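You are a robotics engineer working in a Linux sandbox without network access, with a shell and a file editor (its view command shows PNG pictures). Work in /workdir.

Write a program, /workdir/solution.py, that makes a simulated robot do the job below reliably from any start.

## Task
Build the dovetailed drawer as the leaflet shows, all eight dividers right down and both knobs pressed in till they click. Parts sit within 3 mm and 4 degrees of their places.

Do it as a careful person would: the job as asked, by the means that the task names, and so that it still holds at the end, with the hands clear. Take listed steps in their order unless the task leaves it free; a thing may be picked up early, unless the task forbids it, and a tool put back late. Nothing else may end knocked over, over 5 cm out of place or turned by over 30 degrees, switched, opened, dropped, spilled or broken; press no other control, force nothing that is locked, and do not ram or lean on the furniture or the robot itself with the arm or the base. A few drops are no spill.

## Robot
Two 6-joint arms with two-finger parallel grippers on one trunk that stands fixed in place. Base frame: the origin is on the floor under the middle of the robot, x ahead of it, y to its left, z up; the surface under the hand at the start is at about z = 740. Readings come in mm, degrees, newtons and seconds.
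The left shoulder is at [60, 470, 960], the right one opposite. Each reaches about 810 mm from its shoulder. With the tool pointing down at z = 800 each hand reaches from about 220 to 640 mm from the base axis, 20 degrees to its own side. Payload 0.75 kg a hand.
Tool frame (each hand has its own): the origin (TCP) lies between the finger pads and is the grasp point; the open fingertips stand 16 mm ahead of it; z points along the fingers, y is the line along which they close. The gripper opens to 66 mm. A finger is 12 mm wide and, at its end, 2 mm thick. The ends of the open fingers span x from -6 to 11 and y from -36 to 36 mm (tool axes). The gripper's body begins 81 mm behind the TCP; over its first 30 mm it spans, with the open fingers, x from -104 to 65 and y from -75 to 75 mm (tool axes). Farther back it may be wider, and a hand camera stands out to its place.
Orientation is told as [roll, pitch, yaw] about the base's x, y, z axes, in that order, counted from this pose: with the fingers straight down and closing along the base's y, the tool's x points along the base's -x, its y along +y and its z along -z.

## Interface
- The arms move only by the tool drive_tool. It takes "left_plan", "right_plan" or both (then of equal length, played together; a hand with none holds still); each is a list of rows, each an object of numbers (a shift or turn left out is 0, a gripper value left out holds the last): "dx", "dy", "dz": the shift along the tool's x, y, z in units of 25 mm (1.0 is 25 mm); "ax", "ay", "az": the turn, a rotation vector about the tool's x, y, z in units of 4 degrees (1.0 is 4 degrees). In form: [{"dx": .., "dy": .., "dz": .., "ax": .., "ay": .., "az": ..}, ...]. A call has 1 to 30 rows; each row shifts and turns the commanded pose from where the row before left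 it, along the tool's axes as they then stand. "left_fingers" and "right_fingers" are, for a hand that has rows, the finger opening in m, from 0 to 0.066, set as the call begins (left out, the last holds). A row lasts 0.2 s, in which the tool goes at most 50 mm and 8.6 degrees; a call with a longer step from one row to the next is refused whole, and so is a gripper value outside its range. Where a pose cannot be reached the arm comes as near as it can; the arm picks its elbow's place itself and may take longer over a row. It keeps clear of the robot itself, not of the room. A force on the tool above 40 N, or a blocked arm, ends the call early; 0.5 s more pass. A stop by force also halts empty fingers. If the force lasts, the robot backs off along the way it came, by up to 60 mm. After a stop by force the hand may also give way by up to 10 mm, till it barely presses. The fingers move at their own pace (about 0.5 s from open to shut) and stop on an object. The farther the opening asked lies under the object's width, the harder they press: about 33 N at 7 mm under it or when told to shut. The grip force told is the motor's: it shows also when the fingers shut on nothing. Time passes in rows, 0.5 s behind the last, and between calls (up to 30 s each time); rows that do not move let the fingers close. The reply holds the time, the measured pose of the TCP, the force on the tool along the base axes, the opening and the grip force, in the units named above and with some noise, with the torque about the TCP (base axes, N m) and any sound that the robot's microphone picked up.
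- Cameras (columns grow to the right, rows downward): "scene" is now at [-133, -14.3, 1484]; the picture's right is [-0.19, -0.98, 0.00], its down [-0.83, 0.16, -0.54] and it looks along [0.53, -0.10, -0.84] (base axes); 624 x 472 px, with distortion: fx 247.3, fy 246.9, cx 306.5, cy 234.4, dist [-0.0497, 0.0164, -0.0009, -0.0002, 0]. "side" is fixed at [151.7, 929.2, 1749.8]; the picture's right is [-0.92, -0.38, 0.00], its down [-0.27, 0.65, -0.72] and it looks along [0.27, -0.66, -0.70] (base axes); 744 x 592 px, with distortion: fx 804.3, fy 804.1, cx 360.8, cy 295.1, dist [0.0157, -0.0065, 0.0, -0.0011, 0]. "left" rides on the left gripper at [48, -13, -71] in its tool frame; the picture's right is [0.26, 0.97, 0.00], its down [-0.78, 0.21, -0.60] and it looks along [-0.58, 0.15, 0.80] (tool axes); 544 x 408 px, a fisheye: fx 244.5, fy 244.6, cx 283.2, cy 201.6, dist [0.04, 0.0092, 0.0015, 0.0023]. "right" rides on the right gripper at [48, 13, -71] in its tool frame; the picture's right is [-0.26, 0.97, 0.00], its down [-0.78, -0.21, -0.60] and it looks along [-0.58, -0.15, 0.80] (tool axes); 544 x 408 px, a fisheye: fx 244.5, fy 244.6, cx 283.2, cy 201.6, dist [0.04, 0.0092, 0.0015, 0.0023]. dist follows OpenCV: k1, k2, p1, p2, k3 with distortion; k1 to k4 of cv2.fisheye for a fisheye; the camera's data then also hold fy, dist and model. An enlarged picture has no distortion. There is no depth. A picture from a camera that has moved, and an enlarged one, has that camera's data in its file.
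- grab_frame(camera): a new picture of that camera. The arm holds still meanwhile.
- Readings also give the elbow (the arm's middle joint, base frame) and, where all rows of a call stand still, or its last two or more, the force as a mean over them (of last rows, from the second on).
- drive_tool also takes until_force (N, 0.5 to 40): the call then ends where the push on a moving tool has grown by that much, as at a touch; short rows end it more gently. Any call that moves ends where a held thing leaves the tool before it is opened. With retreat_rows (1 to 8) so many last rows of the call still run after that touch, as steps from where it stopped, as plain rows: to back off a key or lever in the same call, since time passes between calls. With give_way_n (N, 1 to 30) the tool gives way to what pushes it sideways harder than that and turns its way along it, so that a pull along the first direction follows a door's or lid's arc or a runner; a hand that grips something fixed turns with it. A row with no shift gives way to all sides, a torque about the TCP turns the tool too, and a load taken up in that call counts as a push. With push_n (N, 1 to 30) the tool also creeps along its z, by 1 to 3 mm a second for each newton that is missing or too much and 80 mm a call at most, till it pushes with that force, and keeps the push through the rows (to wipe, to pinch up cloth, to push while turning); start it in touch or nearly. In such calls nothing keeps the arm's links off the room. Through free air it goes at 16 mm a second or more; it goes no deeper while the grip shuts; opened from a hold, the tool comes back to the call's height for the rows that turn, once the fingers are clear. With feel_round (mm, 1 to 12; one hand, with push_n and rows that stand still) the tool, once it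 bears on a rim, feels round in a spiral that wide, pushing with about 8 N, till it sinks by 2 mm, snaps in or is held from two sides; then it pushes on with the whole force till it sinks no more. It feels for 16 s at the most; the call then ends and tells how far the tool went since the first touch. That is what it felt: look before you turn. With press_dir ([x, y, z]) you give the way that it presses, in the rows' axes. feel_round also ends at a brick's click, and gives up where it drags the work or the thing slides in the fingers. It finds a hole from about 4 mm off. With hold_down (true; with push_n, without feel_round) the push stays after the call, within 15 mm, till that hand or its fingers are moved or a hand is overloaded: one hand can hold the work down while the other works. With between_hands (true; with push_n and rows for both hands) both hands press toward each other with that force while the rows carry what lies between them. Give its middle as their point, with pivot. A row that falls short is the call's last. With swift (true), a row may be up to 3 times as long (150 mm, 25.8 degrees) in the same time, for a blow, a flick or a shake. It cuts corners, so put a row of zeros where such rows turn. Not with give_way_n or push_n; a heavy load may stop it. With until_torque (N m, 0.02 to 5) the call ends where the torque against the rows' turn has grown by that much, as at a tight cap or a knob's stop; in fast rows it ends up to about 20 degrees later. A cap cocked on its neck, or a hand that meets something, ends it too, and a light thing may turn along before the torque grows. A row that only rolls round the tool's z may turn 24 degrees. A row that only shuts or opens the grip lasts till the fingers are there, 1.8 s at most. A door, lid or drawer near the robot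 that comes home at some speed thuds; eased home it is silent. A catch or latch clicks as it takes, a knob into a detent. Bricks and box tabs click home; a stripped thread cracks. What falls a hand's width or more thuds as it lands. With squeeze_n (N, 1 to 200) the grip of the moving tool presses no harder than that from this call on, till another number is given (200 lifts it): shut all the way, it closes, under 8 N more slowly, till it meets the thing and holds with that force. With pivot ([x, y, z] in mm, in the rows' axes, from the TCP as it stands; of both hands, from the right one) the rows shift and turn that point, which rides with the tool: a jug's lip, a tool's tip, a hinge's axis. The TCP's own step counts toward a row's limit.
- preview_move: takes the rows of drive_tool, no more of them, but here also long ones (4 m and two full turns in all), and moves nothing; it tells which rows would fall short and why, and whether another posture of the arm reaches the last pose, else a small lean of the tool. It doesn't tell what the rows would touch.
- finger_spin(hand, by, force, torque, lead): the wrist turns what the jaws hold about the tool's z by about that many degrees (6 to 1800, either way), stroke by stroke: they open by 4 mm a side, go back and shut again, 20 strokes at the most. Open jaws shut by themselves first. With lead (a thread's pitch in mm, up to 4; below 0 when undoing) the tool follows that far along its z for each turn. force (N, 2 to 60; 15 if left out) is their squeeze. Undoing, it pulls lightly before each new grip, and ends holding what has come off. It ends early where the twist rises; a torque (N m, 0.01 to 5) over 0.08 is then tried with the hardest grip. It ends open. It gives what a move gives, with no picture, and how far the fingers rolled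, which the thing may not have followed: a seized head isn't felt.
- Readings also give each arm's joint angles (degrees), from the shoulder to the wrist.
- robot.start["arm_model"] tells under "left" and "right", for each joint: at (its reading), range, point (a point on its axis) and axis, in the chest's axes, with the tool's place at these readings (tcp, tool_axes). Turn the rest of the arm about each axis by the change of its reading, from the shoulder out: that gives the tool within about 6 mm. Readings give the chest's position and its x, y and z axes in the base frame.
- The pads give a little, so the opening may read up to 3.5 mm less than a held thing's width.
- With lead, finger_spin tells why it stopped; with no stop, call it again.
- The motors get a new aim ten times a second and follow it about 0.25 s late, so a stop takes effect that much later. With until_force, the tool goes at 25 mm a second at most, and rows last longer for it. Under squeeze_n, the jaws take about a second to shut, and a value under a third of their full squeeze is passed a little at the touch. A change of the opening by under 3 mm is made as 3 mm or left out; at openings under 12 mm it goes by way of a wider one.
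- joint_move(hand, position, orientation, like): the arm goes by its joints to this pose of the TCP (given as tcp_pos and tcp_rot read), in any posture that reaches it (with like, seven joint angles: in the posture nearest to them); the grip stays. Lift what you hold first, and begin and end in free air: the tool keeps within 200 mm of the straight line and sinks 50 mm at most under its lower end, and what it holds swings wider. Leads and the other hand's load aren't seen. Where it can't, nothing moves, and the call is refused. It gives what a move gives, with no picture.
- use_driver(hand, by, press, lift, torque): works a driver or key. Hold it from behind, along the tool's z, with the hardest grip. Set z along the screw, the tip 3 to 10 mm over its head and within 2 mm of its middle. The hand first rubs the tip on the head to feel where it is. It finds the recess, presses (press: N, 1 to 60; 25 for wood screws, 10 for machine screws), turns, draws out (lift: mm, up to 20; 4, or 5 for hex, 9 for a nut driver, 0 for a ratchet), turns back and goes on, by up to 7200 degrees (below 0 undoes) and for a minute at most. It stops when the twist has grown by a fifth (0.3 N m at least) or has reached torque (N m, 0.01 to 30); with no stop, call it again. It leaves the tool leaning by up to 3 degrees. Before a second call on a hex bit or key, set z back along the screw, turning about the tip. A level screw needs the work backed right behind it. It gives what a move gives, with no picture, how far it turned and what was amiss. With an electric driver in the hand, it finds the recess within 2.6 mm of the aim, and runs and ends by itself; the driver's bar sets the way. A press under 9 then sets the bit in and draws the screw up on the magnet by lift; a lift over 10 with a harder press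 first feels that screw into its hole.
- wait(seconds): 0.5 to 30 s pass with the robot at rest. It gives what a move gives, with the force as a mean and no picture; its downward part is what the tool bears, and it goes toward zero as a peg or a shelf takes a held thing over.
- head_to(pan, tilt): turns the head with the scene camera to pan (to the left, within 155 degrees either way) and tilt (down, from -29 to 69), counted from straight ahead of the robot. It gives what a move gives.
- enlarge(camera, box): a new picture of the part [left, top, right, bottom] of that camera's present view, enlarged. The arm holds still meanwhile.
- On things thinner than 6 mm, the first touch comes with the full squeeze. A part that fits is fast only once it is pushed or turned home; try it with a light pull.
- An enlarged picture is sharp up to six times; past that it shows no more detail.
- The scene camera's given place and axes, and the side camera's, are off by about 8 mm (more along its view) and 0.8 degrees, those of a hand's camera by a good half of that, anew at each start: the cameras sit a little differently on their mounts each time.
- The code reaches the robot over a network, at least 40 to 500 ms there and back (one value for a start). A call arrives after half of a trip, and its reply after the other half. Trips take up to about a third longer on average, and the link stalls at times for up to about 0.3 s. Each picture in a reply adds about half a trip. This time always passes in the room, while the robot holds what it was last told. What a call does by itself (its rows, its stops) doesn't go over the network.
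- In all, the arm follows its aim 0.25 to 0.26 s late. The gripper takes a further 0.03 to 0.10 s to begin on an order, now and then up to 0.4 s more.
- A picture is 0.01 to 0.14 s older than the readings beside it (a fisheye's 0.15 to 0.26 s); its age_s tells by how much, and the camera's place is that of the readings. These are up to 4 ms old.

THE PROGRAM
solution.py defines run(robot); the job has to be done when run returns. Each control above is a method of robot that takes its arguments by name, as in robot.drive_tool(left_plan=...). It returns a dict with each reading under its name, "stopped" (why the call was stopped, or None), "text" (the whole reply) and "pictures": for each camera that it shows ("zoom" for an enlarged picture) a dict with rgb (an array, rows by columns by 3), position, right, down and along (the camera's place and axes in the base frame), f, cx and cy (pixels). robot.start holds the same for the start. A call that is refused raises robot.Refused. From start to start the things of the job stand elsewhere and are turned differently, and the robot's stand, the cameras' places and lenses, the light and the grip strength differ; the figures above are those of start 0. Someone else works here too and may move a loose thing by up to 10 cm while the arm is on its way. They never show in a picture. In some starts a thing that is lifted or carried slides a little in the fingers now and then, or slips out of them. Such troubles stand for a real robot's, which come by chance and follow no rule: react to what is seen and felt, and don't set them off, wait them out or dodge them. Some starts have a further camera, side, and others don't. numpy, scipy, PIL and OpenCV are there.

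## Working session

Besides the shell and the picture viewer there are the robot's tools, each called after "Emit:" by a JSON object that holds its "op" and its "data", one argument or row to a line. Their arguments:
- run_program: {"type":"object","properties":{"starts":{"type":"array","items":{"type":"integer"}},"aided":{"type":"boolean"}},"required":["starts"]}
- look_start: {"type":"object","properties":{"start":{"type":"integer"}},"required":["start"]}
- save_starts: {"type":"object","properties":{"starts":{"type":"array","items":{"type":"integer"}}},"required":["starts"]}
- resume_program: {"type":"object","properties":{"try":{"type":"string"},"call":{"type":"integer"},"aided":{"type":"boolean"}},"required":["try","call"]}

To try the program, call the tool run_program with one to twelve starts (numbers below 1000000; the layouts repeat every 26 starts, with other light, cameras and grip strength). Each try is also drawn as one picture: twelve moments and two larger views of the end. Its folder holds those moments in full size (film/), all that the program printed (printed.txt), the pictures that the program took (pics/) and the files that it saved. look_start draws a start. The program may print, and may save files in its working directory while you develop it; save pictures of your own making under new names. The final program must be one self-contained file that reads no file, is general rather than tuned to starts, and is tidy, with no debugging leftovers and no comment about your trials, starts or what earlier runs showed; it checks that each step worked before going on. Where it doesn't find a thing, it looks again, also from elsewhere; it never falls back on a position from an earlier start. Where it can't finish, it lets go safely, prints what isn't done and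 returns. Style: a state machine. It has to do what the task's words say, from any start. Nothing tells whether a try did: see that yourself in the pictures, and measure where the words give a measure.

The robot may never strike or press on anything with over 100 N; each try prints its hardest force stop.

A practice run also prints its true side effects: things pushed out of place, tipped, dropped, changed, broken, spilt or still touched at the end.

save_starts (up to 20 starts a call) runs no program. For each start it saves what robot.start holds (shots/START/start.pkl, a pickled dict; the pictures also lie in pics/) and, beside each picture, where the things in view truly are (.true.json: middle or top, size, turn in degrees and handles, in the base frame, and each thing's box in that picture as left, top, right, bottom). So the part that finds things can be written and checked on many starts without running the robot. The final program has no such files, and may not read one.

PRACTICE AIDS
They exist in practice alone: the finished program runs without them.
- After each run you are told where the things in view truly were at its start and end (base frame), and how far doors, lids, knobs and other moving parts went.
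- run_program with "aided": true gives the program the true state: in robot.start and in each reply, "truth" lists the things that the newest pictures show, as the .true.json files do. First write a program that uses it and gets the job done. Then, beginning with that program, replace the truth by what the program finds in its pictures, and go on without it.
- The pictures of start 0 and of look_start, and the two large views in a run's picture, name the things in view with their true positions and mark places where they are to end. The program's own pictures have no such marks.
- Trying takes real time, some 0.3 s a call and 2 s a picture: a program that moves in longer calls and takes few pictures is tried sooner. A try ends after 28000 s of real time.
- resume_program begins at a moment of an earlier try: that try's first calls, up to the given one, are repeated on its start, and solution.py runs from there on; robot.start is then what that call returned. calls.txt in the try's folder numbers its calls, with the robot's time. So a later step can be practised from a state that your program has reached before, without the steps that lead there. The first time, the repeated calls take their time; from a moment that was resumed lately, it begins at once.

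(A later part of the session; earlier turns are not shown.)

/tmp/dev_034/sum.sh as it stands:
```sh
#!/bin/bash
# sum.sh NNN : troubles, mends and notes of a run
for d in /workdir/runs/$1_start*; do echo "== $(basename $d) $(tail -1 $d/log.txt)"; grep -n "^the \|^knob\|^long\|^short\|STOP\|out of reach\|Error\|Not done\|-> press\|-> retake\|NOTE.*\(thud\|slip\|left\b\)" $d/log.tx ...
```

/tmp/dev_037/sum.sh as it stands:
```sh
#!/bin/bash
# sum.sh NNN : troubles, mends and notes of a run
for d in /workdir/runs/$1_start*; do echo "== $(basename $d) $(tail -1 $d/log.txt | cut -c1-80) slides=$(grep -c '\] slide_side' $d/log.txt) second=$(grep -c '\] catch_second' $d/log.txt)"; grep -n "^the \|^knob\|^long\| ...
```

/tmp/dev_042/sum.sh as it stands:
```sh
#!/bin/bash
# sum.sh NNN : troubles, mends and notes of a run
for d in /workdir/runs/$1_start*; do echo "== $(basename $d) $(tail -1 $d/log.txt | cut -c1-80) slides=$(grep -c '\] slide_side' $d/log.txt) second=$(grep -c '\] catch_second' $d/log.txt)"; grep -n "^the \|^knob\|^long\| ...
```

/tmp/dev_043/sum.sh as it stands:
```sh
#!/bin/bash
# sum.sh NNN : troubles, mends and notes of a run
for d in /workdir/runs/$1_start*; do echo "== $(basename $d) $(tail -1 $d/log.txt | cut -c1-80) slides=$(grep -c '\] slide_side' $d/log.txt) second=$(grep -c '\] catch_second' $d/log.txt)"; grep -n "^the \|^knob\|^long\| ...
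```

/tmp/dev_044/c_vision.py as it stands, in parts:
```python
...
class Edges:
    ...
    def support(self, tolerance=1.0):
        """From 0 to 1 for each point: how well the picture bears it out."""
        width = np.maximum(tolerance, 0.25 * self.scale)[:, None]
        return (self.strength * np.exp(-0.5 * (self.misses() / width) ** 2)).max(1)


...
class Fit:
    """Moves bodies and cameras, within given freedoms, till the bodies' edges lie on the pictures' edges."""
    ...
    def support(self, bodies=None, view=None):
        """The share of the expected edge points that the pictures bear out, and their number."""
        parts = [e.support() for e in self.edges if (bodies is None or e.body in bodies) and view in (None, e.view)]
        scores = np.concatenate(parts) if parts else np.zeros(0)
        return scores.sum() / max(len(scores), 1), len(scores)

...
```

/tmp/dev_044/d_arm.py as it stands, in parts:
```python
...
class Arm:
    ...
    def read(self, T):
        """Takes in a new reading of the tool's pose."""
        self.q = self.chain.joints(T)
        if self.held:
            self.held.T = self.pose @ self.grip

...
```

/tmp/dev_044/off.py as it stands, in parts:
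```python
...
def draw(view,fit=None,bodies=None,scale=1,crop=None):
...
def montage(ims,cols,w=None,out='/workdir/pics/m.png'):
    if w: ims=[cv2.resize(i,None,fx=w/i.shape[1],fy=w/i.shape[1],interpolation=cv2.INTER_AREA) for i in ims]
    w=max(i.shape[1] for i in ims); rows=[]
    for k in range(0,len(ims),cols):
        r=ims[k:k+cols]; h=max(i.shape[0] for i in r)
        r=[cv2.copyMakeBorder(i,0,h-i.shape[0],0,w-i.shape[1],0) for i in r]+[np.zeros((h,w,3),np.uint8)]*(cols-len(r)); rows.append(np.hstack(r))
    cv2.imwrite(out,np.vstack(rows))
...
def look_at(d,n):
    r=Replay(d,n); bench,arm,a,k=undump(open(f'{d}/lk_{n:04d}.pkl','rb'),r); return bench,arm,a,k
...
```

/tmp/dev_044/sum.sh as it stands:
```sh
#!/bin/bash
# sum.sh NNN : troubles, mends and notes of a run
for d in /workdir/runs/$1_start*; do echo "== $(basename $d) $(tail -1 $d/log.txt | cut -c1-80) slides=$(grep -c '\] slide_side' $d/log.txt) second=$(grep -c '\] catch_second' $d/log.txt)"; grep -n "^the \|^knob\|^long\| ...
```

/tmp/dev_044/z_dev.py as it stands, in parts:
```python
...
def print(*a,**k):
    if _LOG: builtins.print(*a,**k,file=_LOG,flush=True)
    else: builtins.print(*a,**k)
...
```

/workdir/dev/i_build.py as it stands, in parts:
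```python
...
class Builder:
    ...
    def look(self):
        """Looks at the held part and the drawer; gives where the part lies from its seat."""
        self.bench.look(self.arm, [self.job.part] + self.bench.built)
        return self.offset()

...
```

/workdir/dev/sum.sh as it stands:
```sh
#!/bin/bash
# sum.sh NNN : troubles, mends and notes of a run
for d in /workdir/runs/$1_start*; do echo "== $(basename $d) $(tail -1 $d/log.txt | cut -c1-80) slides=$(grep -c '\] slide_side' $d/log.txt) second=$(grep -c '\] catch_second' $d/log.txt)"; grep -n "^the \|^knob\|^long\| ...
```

Emit:
{"op": "run_program", "data": {
  "starts": [104,105,106,107,108,109,110,111,112,113,114,115]
}}

```text
start 104: the program ran to its end; ended at 1175 s after 659 calls; force stops 0; side effects: none; picture: runs/049_start104/film.png
truly, at the start (base frame, mm): oak drawer bottom middle [594.0, -27.0, 745.0], turned -17.0 degrees; dovetailed side middle [572.0, 128.0, 768.0], turned -108.0 degrees; dovetailed side middle [576.0, -176.0, 768.0], turned 85.0 degrees; ash back board middle [518.0, 373.0, 768.0], turned -25.0 degrees; walnut face board middle [606.0, -478.0, 768.0], turned -169.0 degrees; long divider middle [526.0, 263.0, 767.0], turned 0.0 degrees; long divider middle [526.0, 228.0, 767.0], turned 0.0 degrees; long divider middle [525.0, 193.0, 767.0], turned 0.0 degrees; short divider middle [563.0, -266.0, 767.0], turned -2.0 degrees; short divider middle [562.0, -301.0, 767.0], turned -2.0 degrees; short divider middle [561.0, -336.0, 767.0], turned -2.0 degrees; short divider middle [560.0, -371.0, 767.0], turned -2.0 degrees; short divider middle [559.0, -406.0, 767.0], turned -2.0 degrees; turned knob middle [714.0, -283.0, 760.0], turned -72.0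 degrees; turned knob middle [732.0, -340.0, 760.0], turned -72.0 degrees; narrow grooved holder middle [526.0, 228.0, 749.0], turned -90.0 degrees
truly, at the end (base frame, mm): oak drawer bottom middle [383.0, 20.0, 745.0], turned 0.0 degrees; dovetailed side middle [504.0, 20.0, 768.0], turned -180.0 degrees; dovetailed side middle [262.0, 20.0, 768.0], turned 0.0 degrees; ash back board middle [383.0, 105.0, 768.0], turned -180.0 degrees; walnut face board middle [384.0, -65.0, 768.0], turned 0.0 degrees; long divider middle [383.0, -19.0, 770.0], turned -180.0 degrees; long divider middle [383.0, 20.0, 770.0], turned -180.0 degrees; long divider middle [383.0, 59.0, 770.0], turned -180.0 degrees; short divider middle [423.0, 20.0, 770.0], turned 90.0 degrees; short divider middle [344.0, 19.0, 770.0], turned 90.0 degrees; short divider middle [383.0, 19.0, 770.0], turned 90.0 degrees; short divider middle [462.0, 20.0, 770.0], turned 90.0 degrees; short divider middle [304.0, 19.0, 770.0], turned 90.0 degrees; turned knob middle [443.0, -81.0, 768.0], turned 0.0 degrees; turned knob middle [325.0, -81.0, 768.0], turned 0.0 degrees; wide grooved holder middle [561.0, -337.0, 749.0], turned -92.0 degrees
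END real 1773 left 0 []

start 105: the program ran to its end; ended at 1232 s after 660 calls; force stops 0; side effects: none; picture: runs/049_start105/film.png
truly, at the start (base frame, mm): oak drawer bottom middle [398.0, -32.0, 745.0], turned 52.0 degrees; dovetailed side middle [460.0, 146.0, 768.0], turned -95.0 degrees; dovetailed side middle [543.0, -220.0, 768.0], turned 90.0 degrees; ash back board middle [581.0, 349.0, 768.0], turned -174.0 degrees; walnut face board middle [472.0, -500.0, 768.0], turned -164.0 degrees; long divider middle [478.0, 278.0, 767.0], turned 6.0 degrees; long divider middle [482.0, 243.0, 767.0], turned 6.0 degrees; long divider middle [486.0, 208.0, 767.0], turned 6.0 degrees; short divider middle [483.0, -272.0, 767.0], turned -5.0 degrees; short divider middle [481.0, -307.0, 767.0], turned -5.0 degrees; short divider middle [478.0, -341.0, 767.0], turned -5.0 degrees; short divider middle [475.0, -376.0, 767.0], turned -5.0 degrees; short divider middle [472.0, -411.0, 767.0], turned -5.0 degrees; turned knob middle [623.0, -334.0, 760.0], turned -88.0 degrees; turned knob middle [625.0, -394.0, 760.0], turned -88.0 degrees; narrow grooved holder middle [482.0, 243.0, 749.0], turned -84.0 degrees
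truly, at the end (base frame, mm): oak drawer bottom middle [370.0, 5.0, 745.0], turned 1.0 degrees; dovetailed side middle [491.0, 6.0, 768.0], turned -179.0 degrees; dovetailed side middle [248.0, 4.0, 768.0], turned 1.0 degrees; ash back board middle [368.0, 88.0, 768.0], turned -180.0 degrees; walnut face board middle [371.0, -80.0, 768.0], turned 1.0 degrees; long divider middle [369.0, 5.0, 770.0], turned -179.0 degrees; long divider middle [369.0, 44.0, 770.0], turned 1.0 degrees; long divider middle [370.0, -34.0, 770.0], turned 1.0 degrees; short divider middle [291.0, 5.0, 770.0], turned 91.0 degrees; short divider middle [330.0, 5.0, 770.0], turned 91.0 degrees; short divider middle [370.0, 5.0, 770.0], turned 91.0 degrees; short divider middle [448.0, 6.0, 770.0], turned 91.0 degrees; short divider middle [409.0, 5.0, 770.0], turned 91.0 degrees; turned knob middle [312.0, -98.0, 768.0], turned 1.0 degrees; turned knob middle [430.0, -96.0, 768.0], turned 1.0 degrees; wide grooved holder middle [478.0, -342.0, 749.0], turned -95.0 degrees
END real 1888 left 0 []

start 106: the program ran to its end; ended at 1247 s after 670 calls; force stops 0; side effects: none; picture: runs/049_start106/film.png
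truly, at the start (base frame, mm): oak drawer bottom middle [516.0, -18.0, 745.0], turned -25.0 degrees; dovetailed side middle [486.0, 144.0, 768.0], turned -85.0 degrees; dovetailed side middle [556.0, -177.0, 768.0], turned 102.0 degrees; ash back board middle [538.0, 375.0, 768.0], turned -2.0 degrees; walnut face board middle [524.0, -502.0, 768.0], turned 172.0 degrees; long divider middle [447.0, 300.0, 767.0], turned -8.0 degrees; long divider middle [442.0, 265.0, 767.0], turned -8.0 degrees; long divider middle [437.0, 230.0, 767.0], turned -8.0 degrees; short divider middle [485.0, -269.0, 767.0], turned 12.0 degrees; short divider middle [492.0, -303.0, 767.0], turned 12.0 degrees; short divider middle [499.0, -338.0, 767.0], turned 12.0 degrees; short divider middle [506.0, -372.0, 767.0], turned 12.0 degrees; short divider middle [513.0, -406.0, 767.0], turned 12.0 degrees; turned knob middle [770.0, -309.0, 760.0], turned -88.0 degrees; turned knob middle [772.0, -369.0, 760.0], turned -88.0 degrees; narrow grooved holder middle [442.0, 265.0, 749.0], turned -98.0 degrees
truly, at the end (base frame, mm): oak drawer bottom middle [381.0, -6.0, 745.0], turned -6.0 degrees; dovetailed side middle [260.0, 7.0, 768.0], turned -6.0 degrees; dovetailed side middle [501.0, -19.0, 768.0], turned 174.0 degrees; ash back board middle [389.0, 77.0, 768.0], turned 174.0 degrees; walnut face board middle [372.0, -90.0, 768.0], turned -6.0 degrees; long divider middle [376.0, -45.0, 770.0], turned -6.0 degrees; long divider middle [384.0, 33.0, 770.0], turned -6.0 degrees; long divider middle [380.0, -6.0, 770.0], turned -6.0 degrees; short divider middle [459.0, -14.0, 770.0], turned 84.0 degrees; short divider middle [420.0, -10.0, 770.0], turned 84.0 degrees; short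 divider middle [380.0, -6.0, 770.0], turned 84.0 degrees; short divider middle [341.0, -2.0, 770.0], turned 84.0 degrees; short divider middle [302.0, 2.0, 770.0], turned 84.0 degrees; turned knob middle [311.0, -100.0, 768.0], turned -6.0 degrees; turned knob middle [429.0, -112.0, 768.0], turned -6.0 degrees; wide grooved holder middle [499.0, -337.0, 749.0], turned -78.0 degrees
END real 1882 left 0 []

start 107: the program ran to its end; ended at 1342 s after 740 calls; force stops 0; side effects: none; picture: runs/049_start107/film.png
truly, at the start (base frame, mm): oak drawer bottom middle [451.0, 14.0, 745.0], turned 51.0 degrees; dovetailed side middle [591.0, 219.0, 768.0], turned -86.0 degrees; dovetailed side middle [472.0, -167.0, 768.0], turned 93.0 degrees; ash back board middle [581.0, 496.0, 768.0], turned 127.0 degrees; walnut face board middle [500.0, -448.0, 768.0], turned -174.0 degrees; long divider middle [585.0, 339.0, 767.0], turned 2.0 degrees; long divider middle [586.0, 304.0, 767.0], turned 2.0 degrees; long divider middle [588.0, 269.0, 767.0], turned 2.0 degrees; short divider middle [447.0, -229.0, 767.0], turned 2.0 degrees; short divider middle [448.0, -264.0, 767.0], turned 2.0 degrees; short divider middle [449.0, -299.0, 767.0], turned 2.0 degrees; short divider middle [450.0, -334.0, 767.0], turned 2.0 degrees; short divider middle [451.0, -369.0, 767.0], turned 2.0 degrees; turned knob middle [581.0, -279.0, 760.0], turned -91.0 degrees; turned knob middle [580.0, -339.0, 760.0], turned -91.0 degrees; wide grooved holder middle [449.0, -299.0, 749.0], turned -88.0 degrees
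truly, at the end (base frame, mm): oak drawer bottom middle [369.0, 50.0, 745.0], turned 0.0 degrees; dovetailed side middle [490.0, 49.0, 768.0], turned 180.0 degrees; dovetailed side middle [248.0, 51.0, 768.0], turned 0.0 degrees; ash back board middle [369.0, 133.0, 768.0], turned 180.0 degrees; walnut face board middle [368.0, -34.0, 768.0], turned 0.0 degrees; long divider middle [368.0, 50.0, 770.0], turned 180.0 degrees; long divider middle [368.0, 11.0, 770.0], turned 0.0 degrees; long divider middle [369.0, 89.0, 770.0], turned 180.0 degrees; short divider middle [447.0, 49.0, 770.0], turned -90.0 degrees; short divider middle [408.0, 50.0, 770.0], turned 90.0 degrees; short divider middle [369.0, 50.0, 770.0], turned 90.0 degrees; short divider middle [290.0, 50.0, 770.0], turned 90.0 degrees; short divider middle [329.0, 50.0, 770.0], turned 90.0 degrees; turned knob middle [427.0, -51.0, 768.0], turned 0.0 degrees; turned knob middle [309.0, -50.0, 768.0], turned 0.0 degrees; wide grooved holder middle [449.0, -300.0, 749.0], turned -88.0 degrees
END real 1997 left 0 [('knob 1', 1)]

start 108: the program ran to its end; ended at 1283 s after 736 calls; force stops 0; side effects: none; picture: runs/049_start108/film.png
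truly, at the start (base frame, mm): oak drawer bottom middle [408.0, -9.0, 745.0], turned 180.0 degrees; dovetailed side middle [427.0, 128.0, 768.0], turned -89.0 degrees; dovetailed side middle [403.0, -183.0, 768.0], turned 92.0 degrees; ash back board middle [605.0, 465.0, 768.0], turned -49.0 degrees; walnut face board middle [639.0, -476.0, 768.0], turned -168.0 degrees; long divider middle [555.0, 281.0, 767.0], turned -8.0 degrees; long divider middle [550.0, 247.0, 767.0], turned -8.0 degrees; long divider middle [545.0, 212.0, 767.0], turned -8.0 degrees; short divider middle [456.0, -262.0, 767.0], turned -1.0 degrees; short divider middle [455.0, -297.0, 767.0], turned -1.0 degrees; short divider middle [454.0, -332.0, 767.0], turned -1.0 degrees; short divider middle [453.0, -367.0, 767.0], turned -1.0 degrees; short divider middle [452.0, -402.0, 767.0], turned -1.0 degrees; turned knob middle [592.0, -275.0, 760.0], turned -75.0 degrees; turned knob middle [608.0, -333.0, 760.0], turned -75.0 degrees; wide grooved holder middle [454.0, -332.0, 749.0], turned -91.0 degrees
truly, at the end (base frame, mm): oak drawer bottom middle [380.0, 6.0, 745.0], turned 179.0 degrees; dovetailed side middle [501.0, 4.0, 768.0], turned 179.0 degrees; dovetailed side middle [259.0, 8.0, 768.0], turned -1.0 degrees; ash back board middle [381.0, 89.0, 768.0], turned 179.0 degrees; walnut face board middle [379.0, -78.0, 768.0], turned -1.0 degrees; long divider middle [380.0, 6.0, 770.0], turned 179.0 degrees; long divider middle [380.0, 45.0, 770.0], turned 179.0 degrees; long divider middle [379.0, -33.0, 770.0], turned -1.0 degrees; short divider middle [340.0, 7.0, 770.0], turned -91.0 degrees; short divider middle [380.0, 6.0, 770.0], turned -91.0 degrees; short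 divider middle [419.0, 5.0, 770.0], turned 89.0 degrees; short divider middle [458.0, 5.0, 770.0], turned 89.0 degrees; short divider middle [301.0, 7.0, 770.0], turned 89.0 degrees; turned knob middle [438.0, -95.0, 768.0], turned -1.0 degrees; turned knob middle [320.0, -94.0, 768.0], turned -1.0 degrees; wide grooved holder middle [454.0, -331.0, 749.0], turned -92.0 degrees
END real 1935 left 0 [('the back', 2)]

start 109: the program ran to its end; ended at 1279 s after 710 calls; force stops 0; side effects: none; picture: runs/049_start109/film.png
truly, at the start (base frame, mm): oak drawer bottom middle [477.0, -13.0, 745.0], turned 100.0 degrees; dovetailed side middle [471.0, 149.0, 768.0], turned -93.0 degrees; dovetailed side middle [563.0, -174.0, 768.0], turned 85.0 degrees; ash back board middle [601.0, 362.0, 768.0], turned 6.0 degrees; walnut face board middle [537.0, -479.0, 768.0], turned -177.0 degrees; long divider middle [487.0, 296.0, 767.0], turned 4.0 degrees; long divider middle [489.0, 262.0, 767.0], turned 4.0 degrees; long divider middle [491.0, 227.0, 767.0], turned 4.0 degrees; short divider middle [367.0, -265.0, 767.0], turned 8.0 degrees; short divider middle [372.0, -299.0, 767.0], turned 8.0 degrees; short divider middle [376.0, -334.0, 767.0], turned 8.0 degrees; short divider middle [381.0, -369.0, 767.0], turned 8.0 degrees; short divider middle [386.0, -403.0, 767.0], turned 8.0 degrees; turned knob middle [520.0, -246.0, 760.0], turned -84.0 degrees; turned knob middle [526.0, -306.0, 760.0], turned -84.0 degrees; wide grooved holder middle [376.0, -334.0, 749.0], turned -82.0 degrees
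truly, at the end (base frame, mm): oak drawer bottom middle [374.0, 9.0, 745.0], turned 179.0 degrees; dovetailed side middle [252.0, 12.0, 768.0], turned -1.0 degrees; dovetailed side middle [495.0, 7.0, 768.0], turned 179.0 degrees; ash back board middle [375.0, 94.0, 768.0], turned 179.0 degrees; walnut face board middle [372.0, -75.0, 768.0], turned -1.0 degrees; long divider middle [373.0, -30.0, 770.0], turned 179.0 degrees; long divider middle [374.0, 9.0, 770.0], turned 179.0 degrees; long divider middle [374.0, 48.0, 770.0], turned 179.0 degrees; short divider middle [452.0, 7.0, 770.0], turned 89.0 degrees; short divider middle [413.0, 8.0, 770.0], turned 89.0 degrees; short divider middle [374.0, 9.0, 770.0], turned 89.0 degrees; short divider middle [334.0, 10.0, 770.0], turned 89.0 degrees; short divider middle [295.0, 11.0, 770.0], turned 89.0 degrees; turned knob middle [431.0, -93.0, 768.0], turned -1.0 degrees; turned knob middle [313.0, -90.0, 768.0], turned -1.0 degrees; wide grooved holder middle [376.0, -334.0, 749.0], turned -82.0 degrees
END real 1904 left 0 []

start 110: the program ran to its end; ended at 1279 s after 685 calls; force stops 0; side effects: none; picture: runs/049_start110/film.png
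truly, at the start (base frame, mm): oak drawer bottom middle [409.0, 55.0, 745.0], turned 50.0 degrees; dovetailed side middle [484.0, 240.0, 768.0], turned -94.0 degrees; dovetailed side middle [516.0, -124.0, 768.0], turned 93.0 degrees; ash back board middle [694.0, 521.0, 768.0], turned 7.0 degrees; walnut face board middle [637.0, -390.0, 768.0], turned 166.0 degrees; long divider middle [486.0, 416.0, 767.0], turned -6.0 degrees; long divider middle [482.0, 381.0, 767.0], turned -6.0 degrees; long divider middle [478.0, 346.0, 767.0], turned -6.0 degrees; short divider middle [492.0, -169.0, 767.0], turned -3.0 degrees; short divider middle [490.0, -204.0, 767.0], turned -3.0 degrees; short divider middle [488.0, -239.0, 767.0], turned -3.0 degrees; short divider middle [486.0, -274.0, 767.0], turned -3.0 degrees; short divider middle [484.0, -309.0, 767.0], turned -3.0 degrees; turned knob middle [716.0, -212.0, 760.0], turned -51.0 degrees; turned knob middle [753.0, -259.0, 760.0], turned -51.0 degrees; wide grooved holder middle [488.0, -239.0, 749.0], turned -93.0 degrees
truly, at the end (base frame, mm): oak drawer bottom middle [389.0, 34.0, 745.0], turned 6.0 degrees; dovetailed side middle [510.0, 48.0, 768.0], turned -173.0 degrees; dovetailed side middle [269.0, 21.0, 768.0], turned 6.0 degrees; ash back board middle [379.0, 117.0, 768.0], turned -174.0 degrees; walnut face board middle [399.0, -49.0, 768.0], turned 6.0 degrees; long divider middle [394.0, -4.0, 770.0], turned -174.0 degrees; long divider middle [385.0, 73.0, 770.0], turned -174.0 degrees; long divider middle [389.0, 34.0, 770.0], turned -174.0 degrees; short divider middle [467.0, 43.0, 770.0], turned 96.0 degrees; short divider middle [311.0, 26.0, 770.0], turned 97.0 degrees; short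 divider middle [350.0, 30.0, 770.0], turned 97.0 degrees; short divider middle [428.0, 39.0, 770.0], turned 97.0 degrees; short divider middle [389.0, 34.0, 770.0], turned 97.0 degrees; turned knob middle [459.0, -59.0, 768.0], turned 6.0 degrees; turned knob middle [342.0, -72.0, 768.0], turned 6.0 degrees; narrow grooved holder middle [482.0, 381.0, 749.0], turned -96.0 degrees
END real 2046 left 0 []

start 111: the program ran to its end; ended at 1398 s after 684 calls; force stops 0; side effects: none; picture: runs/049_start111/film.png
truly, at the start (base frame, mm): oak drawer bottom middle [426.0, 22.0, 745.0], turned -173.0 degrees; dovetailed side middle [543.0, 252.0, 768.0], turned -105.0 degrees; dovetailed side middle [616.0, -138.0, 768.0], turned 86.0 degrees; ash back board middle [459.0, 514.0, 768.0], turned -141.0 degrees; walnut face board middle [603.0, -401.0, 768.0], turned 170.0 degrees; long divider middle [497.0, 384.0, 767.0], turned 1.0 degrees; long divider middle [498.0, 349.0, 767.0], turned 1.0 degrees; long divider middle [499.0, 314.0, 767.0], turned 1.0 degrees; short divider middle [420.0, -174.0, 767.0], turned 1.0 degrees; short divider middle [421.0, -209.0, 767.0], turned 1.0 degrees; short divider middle [421.0, -244.0, 767.0], turned 1.0 degrees; short divider middle [422.0, -279.0, 767.0], turned 1.0 degrees; short divider middle [423.0, -314.0, 767.0], turned 1.0 degrees; turned knob middle [560.0, -239.0, 760.0], turned -97.0 degrees; turned knob middle [552.0, -299.0, 760.0], turned -97.0 degrees; wide grooved holder middle [421.0, -244.0, 749.0], turned -89.0 degrees
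truly, at the end (base frame, mm): oak drawer bottom middle [376.0, 21.0, 745.0], turned -176.0 degrees; dovetailed side middle [255.0, 12.0, 768.0], turned 4.0 degrees; dovetailed side middle [497.0, 29.0, 768.0], turned -176.0 degrees; ash back board middle [370.0, 104.0, 768.0], turned -176.0 degrees; walnut face board middle [382.0, -64.0, 768.0], turned 4.0 degrees; long divider middle [374.0, 60.0, 770.0], turned -176.0 degrees; long divider middle [376.0, 21.0, 770.0], turned -176.0 degrees; long divider middle [379.0, -18.0, 770.0], turned 4.0 degrees; short divider middle [376.0, 22.0, 770.0], turned 94.0 degrees; short divider middle [415.0, 24.0, 770.0], turned -86.0 degrees; short divider middle [455.0, 27.0, 770.0], turned -86.0 degrees; short divider middle [337.0, 19.0, 770.0], turned 94.0 degrees; short divider middle [298.0, 16.0, 770.0], turned 94.0 degrees; turned knob middle [325.0, -85.0, 768.0], turned 4.0 degrees; turned knob middle [442.0, -76.0, 768.0], turned 4.0 degrees; narrow grooved holder middle [498.0, 352.0, 749.0], turned -89.0 degrees
END real 2002 left 0 []

start 112: the program ran to its end; ended at 1426 s after 783 calls; force stops 0; side effects: none; picture: runs/049_start112/film.png
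truly, at the start (base frame, mm): oak drawer bottom middle [523.0, -77.0, 745.0], turned 132.0 degrees; dovetailed side middle [509.0, 109.0, 768.0], turned -89.0 degrees; dovetailed side middle [576.0, -259.0, 768.0], turned 90.0 degrees; ash back board middle [596.0, 302.0, 768.0], turned 7.0 degrees; walnut face board middle [562.0, -541.0, 768.0], turned 176.0 degrees; long divider middle [464.0, 225.0, 767.0], turned -2.0 degrees; long divider middle [462.0, 190.0, 767.0], turned -2.0 degrees; long divider middle [461.0, 155.0, 767.0], turned -2.0 degrees; short divider middle [465.0, -323.0, 767.0], turned -1.0 degrees; short divider middle [465.0, -358.0, 767.0], turned -1.0 degrees; short divider middle [464.0, -393.0, 767.0], turned -1.0 degrees; short divider middle [463.0, -428.0, 767.0], turned -1.0 degrees; short divider middle [463.0, -463.0, 767.0], turned -1.0 degrees; turned knob middle [599.0, -391.0, 760.0], turned -95.0 degrees; turned knob middle [593.0, -451.0, 760.0], turned -95.0 degrees; wide grooved holder middle [464.0, -393.0, 749.0], turned -91.0 degrees
truly, at the end (base frame, mm): oak drawer bottom middle [356.0, -24.0, 745.0], turned -176.0 degrees; dovetailed side middle [477.0, -15.0, 768.0], turned -176.0 degrees; dovetailed side middle [235.0, -32.0, 768.0], turned 4.0 degrees; ash back board middle [350.0, 61.0, 768.0], turned -176.0 degrees; walnut face board middle [361.0, -108.0, 768.0], turned 4.0 degrees; long divider middle [355.0, -24.0, 770.0], turned -176.0 degrees; long divider middle [353.0, 15.0, 770.0], turned -176.0 degrees; long divider middle [358.0, -63.0, 770.0], turned 4.0 degrees; short divider middle [434.0, -19.0, 770.0], turned 94.0 degrees; short divider middle [395.0, -22.0, 770.0], turned 94.0 degrees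; short divider middle [355.0, -24.0, 770.0], turned 94.0 degrees; short divider middle [277.0, -30.0, 770.0], turned 94.0 degrees; short divider middle [316.0, -26.0, 770.0], turned 94.0 degrees; turned knob middle [421.0, -121.0, 768.0], turned 4.0 degrees; turned knob middle [303.0, -129.0, 768.0], turned 4.0 degrees; narrow grooved holder middle [462.0, 190.0, 749.0], turned -93.0 degrees
END real 2171 left 8 [('the near side', 1), ('short divider 3', 1), ('short divider 1', 8)]

start 113: the program ran to its end; ended at 1206 s after 663 calls; force stops 0; side effects: none; picture: runs/049_start113/film.png
truly, at the start (base frame, mm): oak drawer bottom middle [464.0, 120.0, 745.0], turned 4.0 degrees; dovetailed side middle [675.0, 236.0, 768.0], turned -92.0 degrees; dovetailed side middle [576.0, -61.0, 768.0], turned 117.0 degrees; ash back board middle [608.0, 461.0, 768.0], turned 5.0 degrees; walnut face board middle [514.0, -389.0, 768.0], turned -177.0 degrees; long divider middle [477.0, 382.0, 767.0], turned -6.0 degrees; long divider middle [473.0, 347.0, 767.0], turned -6.0 degrees; long divider middle [470.0, 312.0, 767.0], turned -6.0 degrees; short divider middle [520.0, -160.0, 767.0], turned -1.0 degrees; short divider middle [520.0, -195.0, 767.0], turned -1.0 degrees; short divider middle [519.0, -230.0, 767.0], turned -1.0 degrees; short divider middle [518.0, -265.0, 767.0], turned -1.0 degrees; short divider middle [517.0, -300.0, 767.0], turned -1.0 degrees; turned knob middle [690.0, -257.0, 760.0], turned -86.0 degrees; turned knob middle [694.0, -316.0, 760.0], turned -86.0 degrees; narrow grooved holder middle [473.0, 347.0, 749.0], turned -96.0 degrees
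truly, at the end (base frame, mm): oak drawer bottom middle [390.0, 24.0, 745.0], turned 5.0 degrees; dovetailed side middle [270.0, 13.0, 768.0], turned 5.0 degrees; dovetailed side middle [511.0, 35.0, 768.0], turned -174.0 degrees; ash back board middle [382.0, 109.0, 768.0], turned -175.0 degrees; walnut face board middle [399.0, -60.0, 768.0], turned 6.0 degrees; long divider middle [394.0, -15.0, 770.0], turned -175.0 degrees; long divider middle [386.0, 62.0, 770.0], turned -175.0 degrees; long divider middle [390.0, 24.0, 770.0], turned 5.0 degrees; short divider middle [312.0, 16.0, 770.0], turned 96.0 degrees; short divider middle [351.0, 20.0, 770.0], turned 96.0 degrees; short divider middle [390.0, 23.0, 770.0], turned 96.0 degrees; short divider middle [429.0, 27.0, 770.0], turned 96.0 degrees; short divider middle [469.0, 31.0, 770.0], turned 96.0 degrees; turned knob middle [342.0, -82.0, 768.0], turned 6.0 degrees; turned knob middle [459.0, -71.0, 768.0], turned 6.0 degrees; narrow grooved holder middle [473.0, 347.0, 749.0], turned -96.0 degrees
END real 1832 left 0 []

start 114: the program ran to its end; ended at 1253 s after 706 calls; force stops 0; side effects: none; picture: runs/049_start114/film.png
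truly, at the start (base frame, mm): oak drawer bottom middle [415.0, -70.0, 745.0], turned -162.0 degrees; dovetailed side middle [509.0, 94.0, 768.0], turned -98.0 degrees; dovetailed side middle [606.0, -285.0, 768.0], turned 92.0 degrees; ash back board middle [396.0, 428.0, 768.0], turned 166.0 degrees; walnut face board middle [561.0, -554.0, 768.0], turned 175.0 degrees; long divider middle [428.0, 255.0, 767.0], turned -11.0 degrees; long divider middle [422.0, 221.0, 767.0], turned -11.0 degrees; long divider middle [416.0, 186.0, 767.0], turned -11.0 degrees; short divider middle [439.0, -324.0, 767.0], turned -7.0 degrees; short divider middle [434.0, -359.0, 767.0], turned -7.0 degrees; short divider middle [430.0, -394.0, 767.0], turned -7.0 degrees; short divider middle [426.0, -428.0, 767.0], turned -7.0 degrees; short divider middle [422.0, -463.0, 767.0], turned -7.0 degrees; turned knob middle [724.0, -384.0, 760.0], turned -126.0 degrees; turned knob middle [689.0, -432.0, 760.0], turned -126.0 degrees; wide grooved holder middle [430.0, -394.0, 749.0], turned -97.0 degrees
truly, at the end (base frame, mm): oak drawer bottom middle [377.0, -25.0, 745.0], turned -177.0 degrees; dovetailed side middle [498.0, -18.0, 768.0], turned -177.0 degrees; dovetailed side middle [256.0, -31.0, 768.0], turned 3.0 degrees; ash back board middle [372.0, 60.0, 768.0], turned -177.0 degrees; walnut face board middle [382.0, -109.0, 768.0], turned 3.0 degrees; long divider middle [378.0, -25.0, 770.0], turned -177.0 degrees; long divider middle [375.0, 14.0, 770.0], turned -177.0 degrees; long divider middle [380.0, -64.0, 770.0], turned 3.0 degrees; short divider middle [299.0, -30.0, 770.0], turned -87.0 degrees; short divider middle [456.0, -21.0, 770.0], turned 94.0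 degrees; short divider middle [338.0, -27.0, 770.0], turned 94.0 degrees; short divider middle [377.0, -25.0, 770.0], turned 94.0 degrees; short divider middle [417.0, -23.0, 770.0], turned 94.0 degrees; turned knob middle [324.0, -129.0, 768.0], turned 3.0 degrees; turned knob middle [442.0, -123.0, 768.0], turned 3.0 degrees; narrow grooved holder middle [422.0, 220.0, 749.0], turned -101.0 degrees
END real 2003 left 8 [('short divider 1', 8)]

start 115: the program ran to its end; ended at 1482 s after 701 calls; force stops 0; side effects: none; picture: runs/049_start115/film.png
truly, at the start (base frame, mm): oak drawer bottom middle [458.0, 59.0, 745.0], turned 179.0 degrees; dovetailed side middle [483.0, 215.0, 768.0], turned -63.0 degrees; dovetailed side middle [466.0, -107.0, 768.0], turned 83.0 degrees; ash back board middle [462.0, 490.0, 768.0], turned 11.0 degrees; walnut face board middle [568.0, -388.0, 768.0], turned -177.0 degrees; long divider middle [603.0, 400.0, 767.0], turned 1.0 degrees; long divider middle [603.0, 365.0, 767.0], turned 1.0 degrees; long divider middle [604.0, 330.0, 767.0], turned 1.0 degrees; short divider middle [464.0, -164.0, 767.0], turned -5.0 degrees; short divider middle [461.0, -199.0, 767.0], turned -5.0 degrees; short divider middle [459.0, -234.0, 767.0], turned -5.0 degrees; short divider middle [456.0, -269.0, 767.0], turned -5.0 degrees; short divider middle [453.0, -304.0, 767.0], turned -5.0 degrees; turned knob middle [665.0, -198.0, 760.0], turned -100.0 degrees; turned knob middle [655.0, -257.0, 760.0], turned -100.0 degrees; narrow grooved holder middle [603.0, 365.0, 749.0], turned -89.0 degrees
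truly, at the end (base frame, mm): oak drawer bottom middle [382.0, 29.0, 745.0], turned -177.0 degrees; dovetailed side middle [503.0, 36.0, 768.0], turned -177.0 degrees; dovetailed side middle [261.0, 22.0, 768.0], turned 3.0 degrees; ash back board middle [377.0, 112.0, 768.0], turned -177.0 degrees; walnut face board middle [387.0, -55.0, 768.0], turned 3.0 degrees; long divider middle [380.0, 67.0, 770.0], turned -177.0 degrees; long divider middle [382.0, 29.0, 770.0], turned 3.0 degrees; long divider middle [384.0, -11.0, 770.0], turned 3.0 degrees; short divider middle [303.0, 24.0, 770.0], turned 93.0 degrees; short divider middle [343.0, 26.0, 770.0], turned 93.0 degrees; short divider middle [382.0, 28.0, 770.0], turned 93.0 degrees; short divider middle [421.0, 31.0, 770.0], turned 93.0 degrees; short divider middle [461.0, 33.0, 770.0], turned 93.0 degrees; turned knob middle [329.0, -75.0, 768.0], turned 3.0 degrees; turned knob middle [447.0, -69.0, 768.0], turned 3.0 degrees; narrow grooved holder middle [603.0, 365.0, 749.0], turned -89.0 degrees
END real 2076 left 0 []
```

```bash
cd /workdir; dev/sum.sh 049 150 6 | grep -v FAILED; grep -v "^  move" runs/049_start114/log.txt | grep -A22 "\] inspect" | cut -c1-170; cat runs/049_start104/printed.txt | tail -5
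```

```text
== 049_start104 END real 1773 slides=0 second=0
== 049_start105 END real 1888 slides=0 second=0
== 049_start106 END real 1882 slides=0 second=0
== 049_start107 END real 1997 slides=2 second=0
238:knob 1: the peg has missed the hole
== 049_start108 END real 1935 slides=1 second=1
129:the back: the left arm was stopped: stopped in row 10 (left hand): the held thing left the tool; the commanded pose is now the measured one
165:the back: it stands on the tails
191:checked the back [-1.3 -0.4  1.2  0.1  0.6 -0.0] [ 2.6 -0.1]  -> press_down
751:checked long divider 2 [-0.8  0.3  1.7 -0.0 -0.3 -0.0] [ 1.2  2.3]  -> press_down
== 049_start109 END real 1904 slides=0 second=1
160:checked the back [-0.9 -1.3  1.1 -0.6  0.5 -0.1] [ 2.2  0.1]  -> press_down
== 049_start110 END real 2046 slides=0 second=0
695:checked long divider 2 [-0.4 -0.3  1.9  0.0 -0.6 -0.0] [ 0.6  3.2]  -> press_down
== 049_start111 END real 2002 slides=1 second=0
== 049_start112 END real 2171 slides=1 second=1
89:the near side: it does not come down on the table
588:short divider 3: one end stands on the rim
757:short divider 1: the short is not where it should be (support 0.31)
766:short divider 1: the short is not where it should be (support 0.29)
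== 049_start113 END real 1832 slides=0 second=0
== 049_start114 END real 2003 slides=0 second=1
681:short divider 1: the short is not where it should be (support 0.30)
690:short divider 1: the short is not where it should be (support 0.27)
699:short divider 1: the short is not where it should be (support 0.27)
== 049_start115 END real 2076 slides=1 second=0
700:checked long divider 2 [-0.1 -0.1  2.2  0.0 -1.0 -0.2] [ 0.2  4.3]  -> press_down
[624] inspect  t=1082 real=1775
[624] choose short divider 5 t=1082 real=1775
[624] revisit short divider 5 t=1082 real=1775
[624] check short divider 5 t=1082 real=1775
  look 624 corr [ 0.3  0.3  1.1  0.0 -0.0 -0.0] sup 0.74 0.82 part 0.86/292 pl 0.61 foc 0.73  5s
checked short divider 5 [-1.1 -0.5  0.7  0.0  0.6 -0.5] [ 1.5 -0.0]  -> None
[626] choose short divider 4 t=1082 real=1779
[626] revisit short divider 4 t=1082 real=1779
[626] check short divider 4 t=1082 real=1779
  look 626 corr [ 0.3  0.2  0.7  0.1 -0.1 -0.0] sup 0.70 0.77 part 0.87/147 pl 0.66 foc 0.72  5s
checked short divider 4 [ 0.4 -0.2  1.1  0.0 -0.4 -0.2] [ 0.5  1.7]  -> None
[628] choose short divider 3 t=1082 real=1784
[628] revisit short divider 3 t=1082 real=1784
[628] check short divider 3 t=1082 real=1784
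  look 628 corr [ 0.3  0.3  0.8  0.1 -0.1 -0.0] sup 0.70 0.77 part 0.84/86 pl 0.42 foc 0.71  7s
checked short divider 3 [ 0.6 -0.2  0.5 -0.0 -0.2 -0.1] [ 0.2  0.7]  -> None
[630] choose short divider 2 t=1082 real=1791
[630] revisit short divider 2 t=1082 real=1791
[630] check short divider 2 t=1082 real=1791
  look 630 corr [ 0.2  0.2  0.5  0.1 -0.1 -0.0] sup 0.70 0.77 part 0.87/75 pl 0.56 foc 0.71  6s
checked short divider 2 [ 1.2 -0.3  0.3 -0.0  0.2 -0.0] [ 0.6 -0.1]  -> None
[632] choose short divider 1 t=1082 real=1797
[632] revisit short divider 1 t=1082 real=1797
END real 1773 left 0 []
```

```bash
cd /workdir; grep -v "^  move" runs/049_start114/log.txt | grep -A42 "\] inspect" | tail -20| cut -c1-170; grep -h -A60 "\] inspect" runs/049_start*/log.txt | grep -o "pl 0\.[0-9]*" | sort | uniq -c | head -12; cat > /tmp/l1.py <<'E'
exec(open('/workdir/dev/off.py').read())
ims=[]
for d,n in (('runs/049_start114',632),):
    b,arm,a,k=look_at(d,n); Fit.placed0=Fit.placed; Fit.placed=lambda s,x:1
    fit=b.look(arm,*a,**k); part=a[2][0]; print(fit.placed0([part]),fit.support([part]),[ (round(float(fit.support([part],v)[0]),2),fit.support([part],v)[1]) for v in fit.views])
    parts=[e for e in fit.edges if e.body is part]; w=(np.vstack([e.facing for e in parts])@part.T[:3,:2])**2; print(w.sum(0),np.concatenate([e.support() for e in parts])@w)
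    ims+=[draw(v,fit) for v in fit.views]
montage(ims,2,700)
E
python /tmp/l1.py
```

```text
  look 634 FAILED the short is not where it should be (support 0.30)
short divider 1: the short is not where it should be (support 0.30)
[636] recover short divider 1 t=1093 real=1806
[638] survey short divider 1 t=1096 real=1808
[642] choose short divider 1 t=1102 real=1822
[642] revisit short divider 1 t=1102 real=1822
  look 644 FAILED the short is not where it should be (support 0.27)
short divider 1: the short is not where it should be (support 0.27)
[646] recover short divider 1 t=1116 real=1834
[648] survey short divider 1 t=1119 real=1836
[652] choose short divider 1 t=1125 real=1853
[652] revisit short divider 1 t=1125 real=1853
  look 654 FAILED the short is not where it should be (support 0.27)
short divider 1: the short is not where it should be (support 0.27)
[656] recover short divider 1 t=1139 real=1866
[658] survey short divider 1 t=1142 real=1868
[662] choose short divider 1 t=1148 real=1885
[662] revisit short divider 1 t=1148 real=1885
  look 664 FAILED the short is not where it should be (support 0.28)
short divider 1: the short is not where it should be (support 0.28)
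      1 pl 0.36
      1 pl 0.41
      1 pl 0.42
      1 pl 0.48
      1 pl 0.51
      2 pl 0.53
      1 pl 0.54
      4 pl 0.56
      5 pl 0.57
      6 pl 0.58
      3 pl 0.59
      4 pl 0.60Traceback (most recent call last):
  File "/tmp/l1.py", line 4, in <module>
    b,arm,a,k=look_at(d,n); Fit.placed0=Fit.placed; Fit.placed=lambda s,x:1
              ~~~~~~~^^^^^
  File "<string>", line 74, in look_at
FileNotFoundError: [Errno 2] No such file or directory: 'runs/049_start114/lk_0632.pkl'
```

View /workdir/pics/m.png

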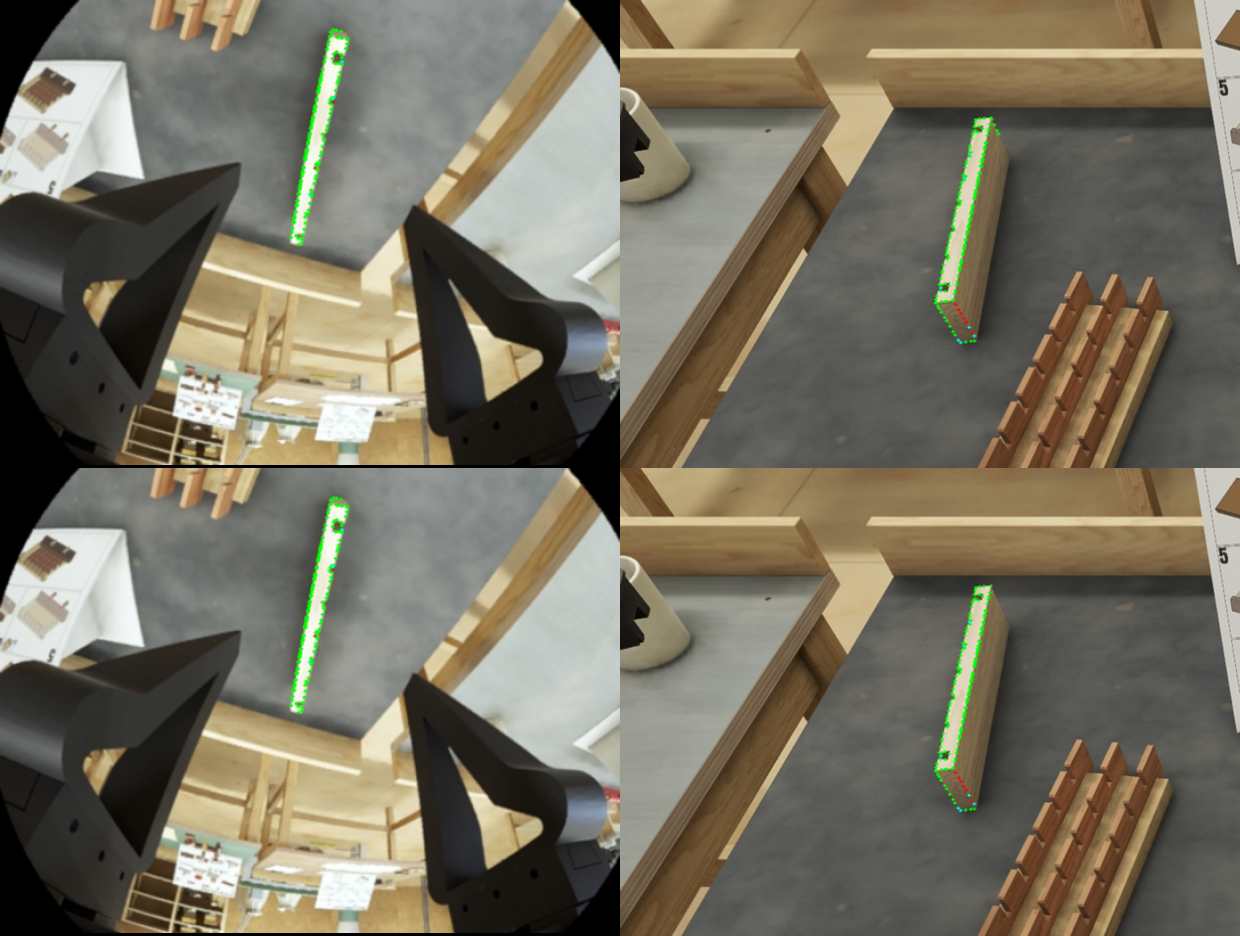

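```bash
cd /workdir; sed -i 's/,632)/,634)/' /tmp/l1.py; python /tmp/l1.py
```

```text
Traceback (most recent call last):
  File "/tmp/l1.py", line 5, in <module>
    fit=b.look(arm,*a,**k); part=a[2][0]; print(fit.placed0([part]),fit.support([part]),[ (round(float(fit.support([part],v)[0]),2),fit.support([part],v)[1]) for v in fit.views])
                                 ~^^^
IndexError: tuple index out of range
```

View /workdir/pics/m.png

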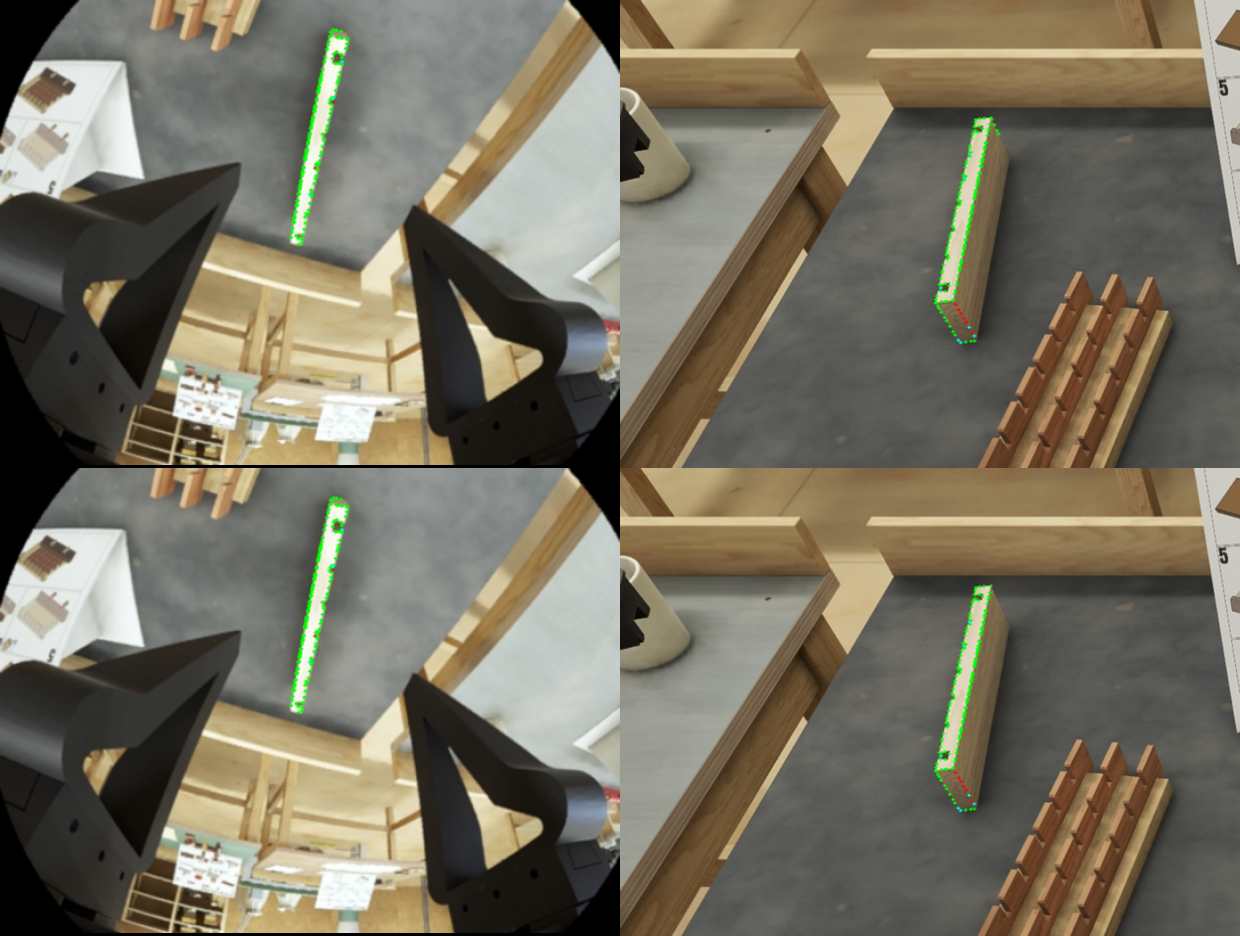

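```bash
cd /workdir; sed -i 's/part=a\[2\]\[0\]/part=k["need"][0]/' /tmp/l1.py; python /tmp/l1.py
```

```text
0.3541086776123764 (np.float64(0.7835753602556043), 303) [(0.77, 163), (0.8, 140)]
[  21.75  227.16] [   6.47  185.79]
```

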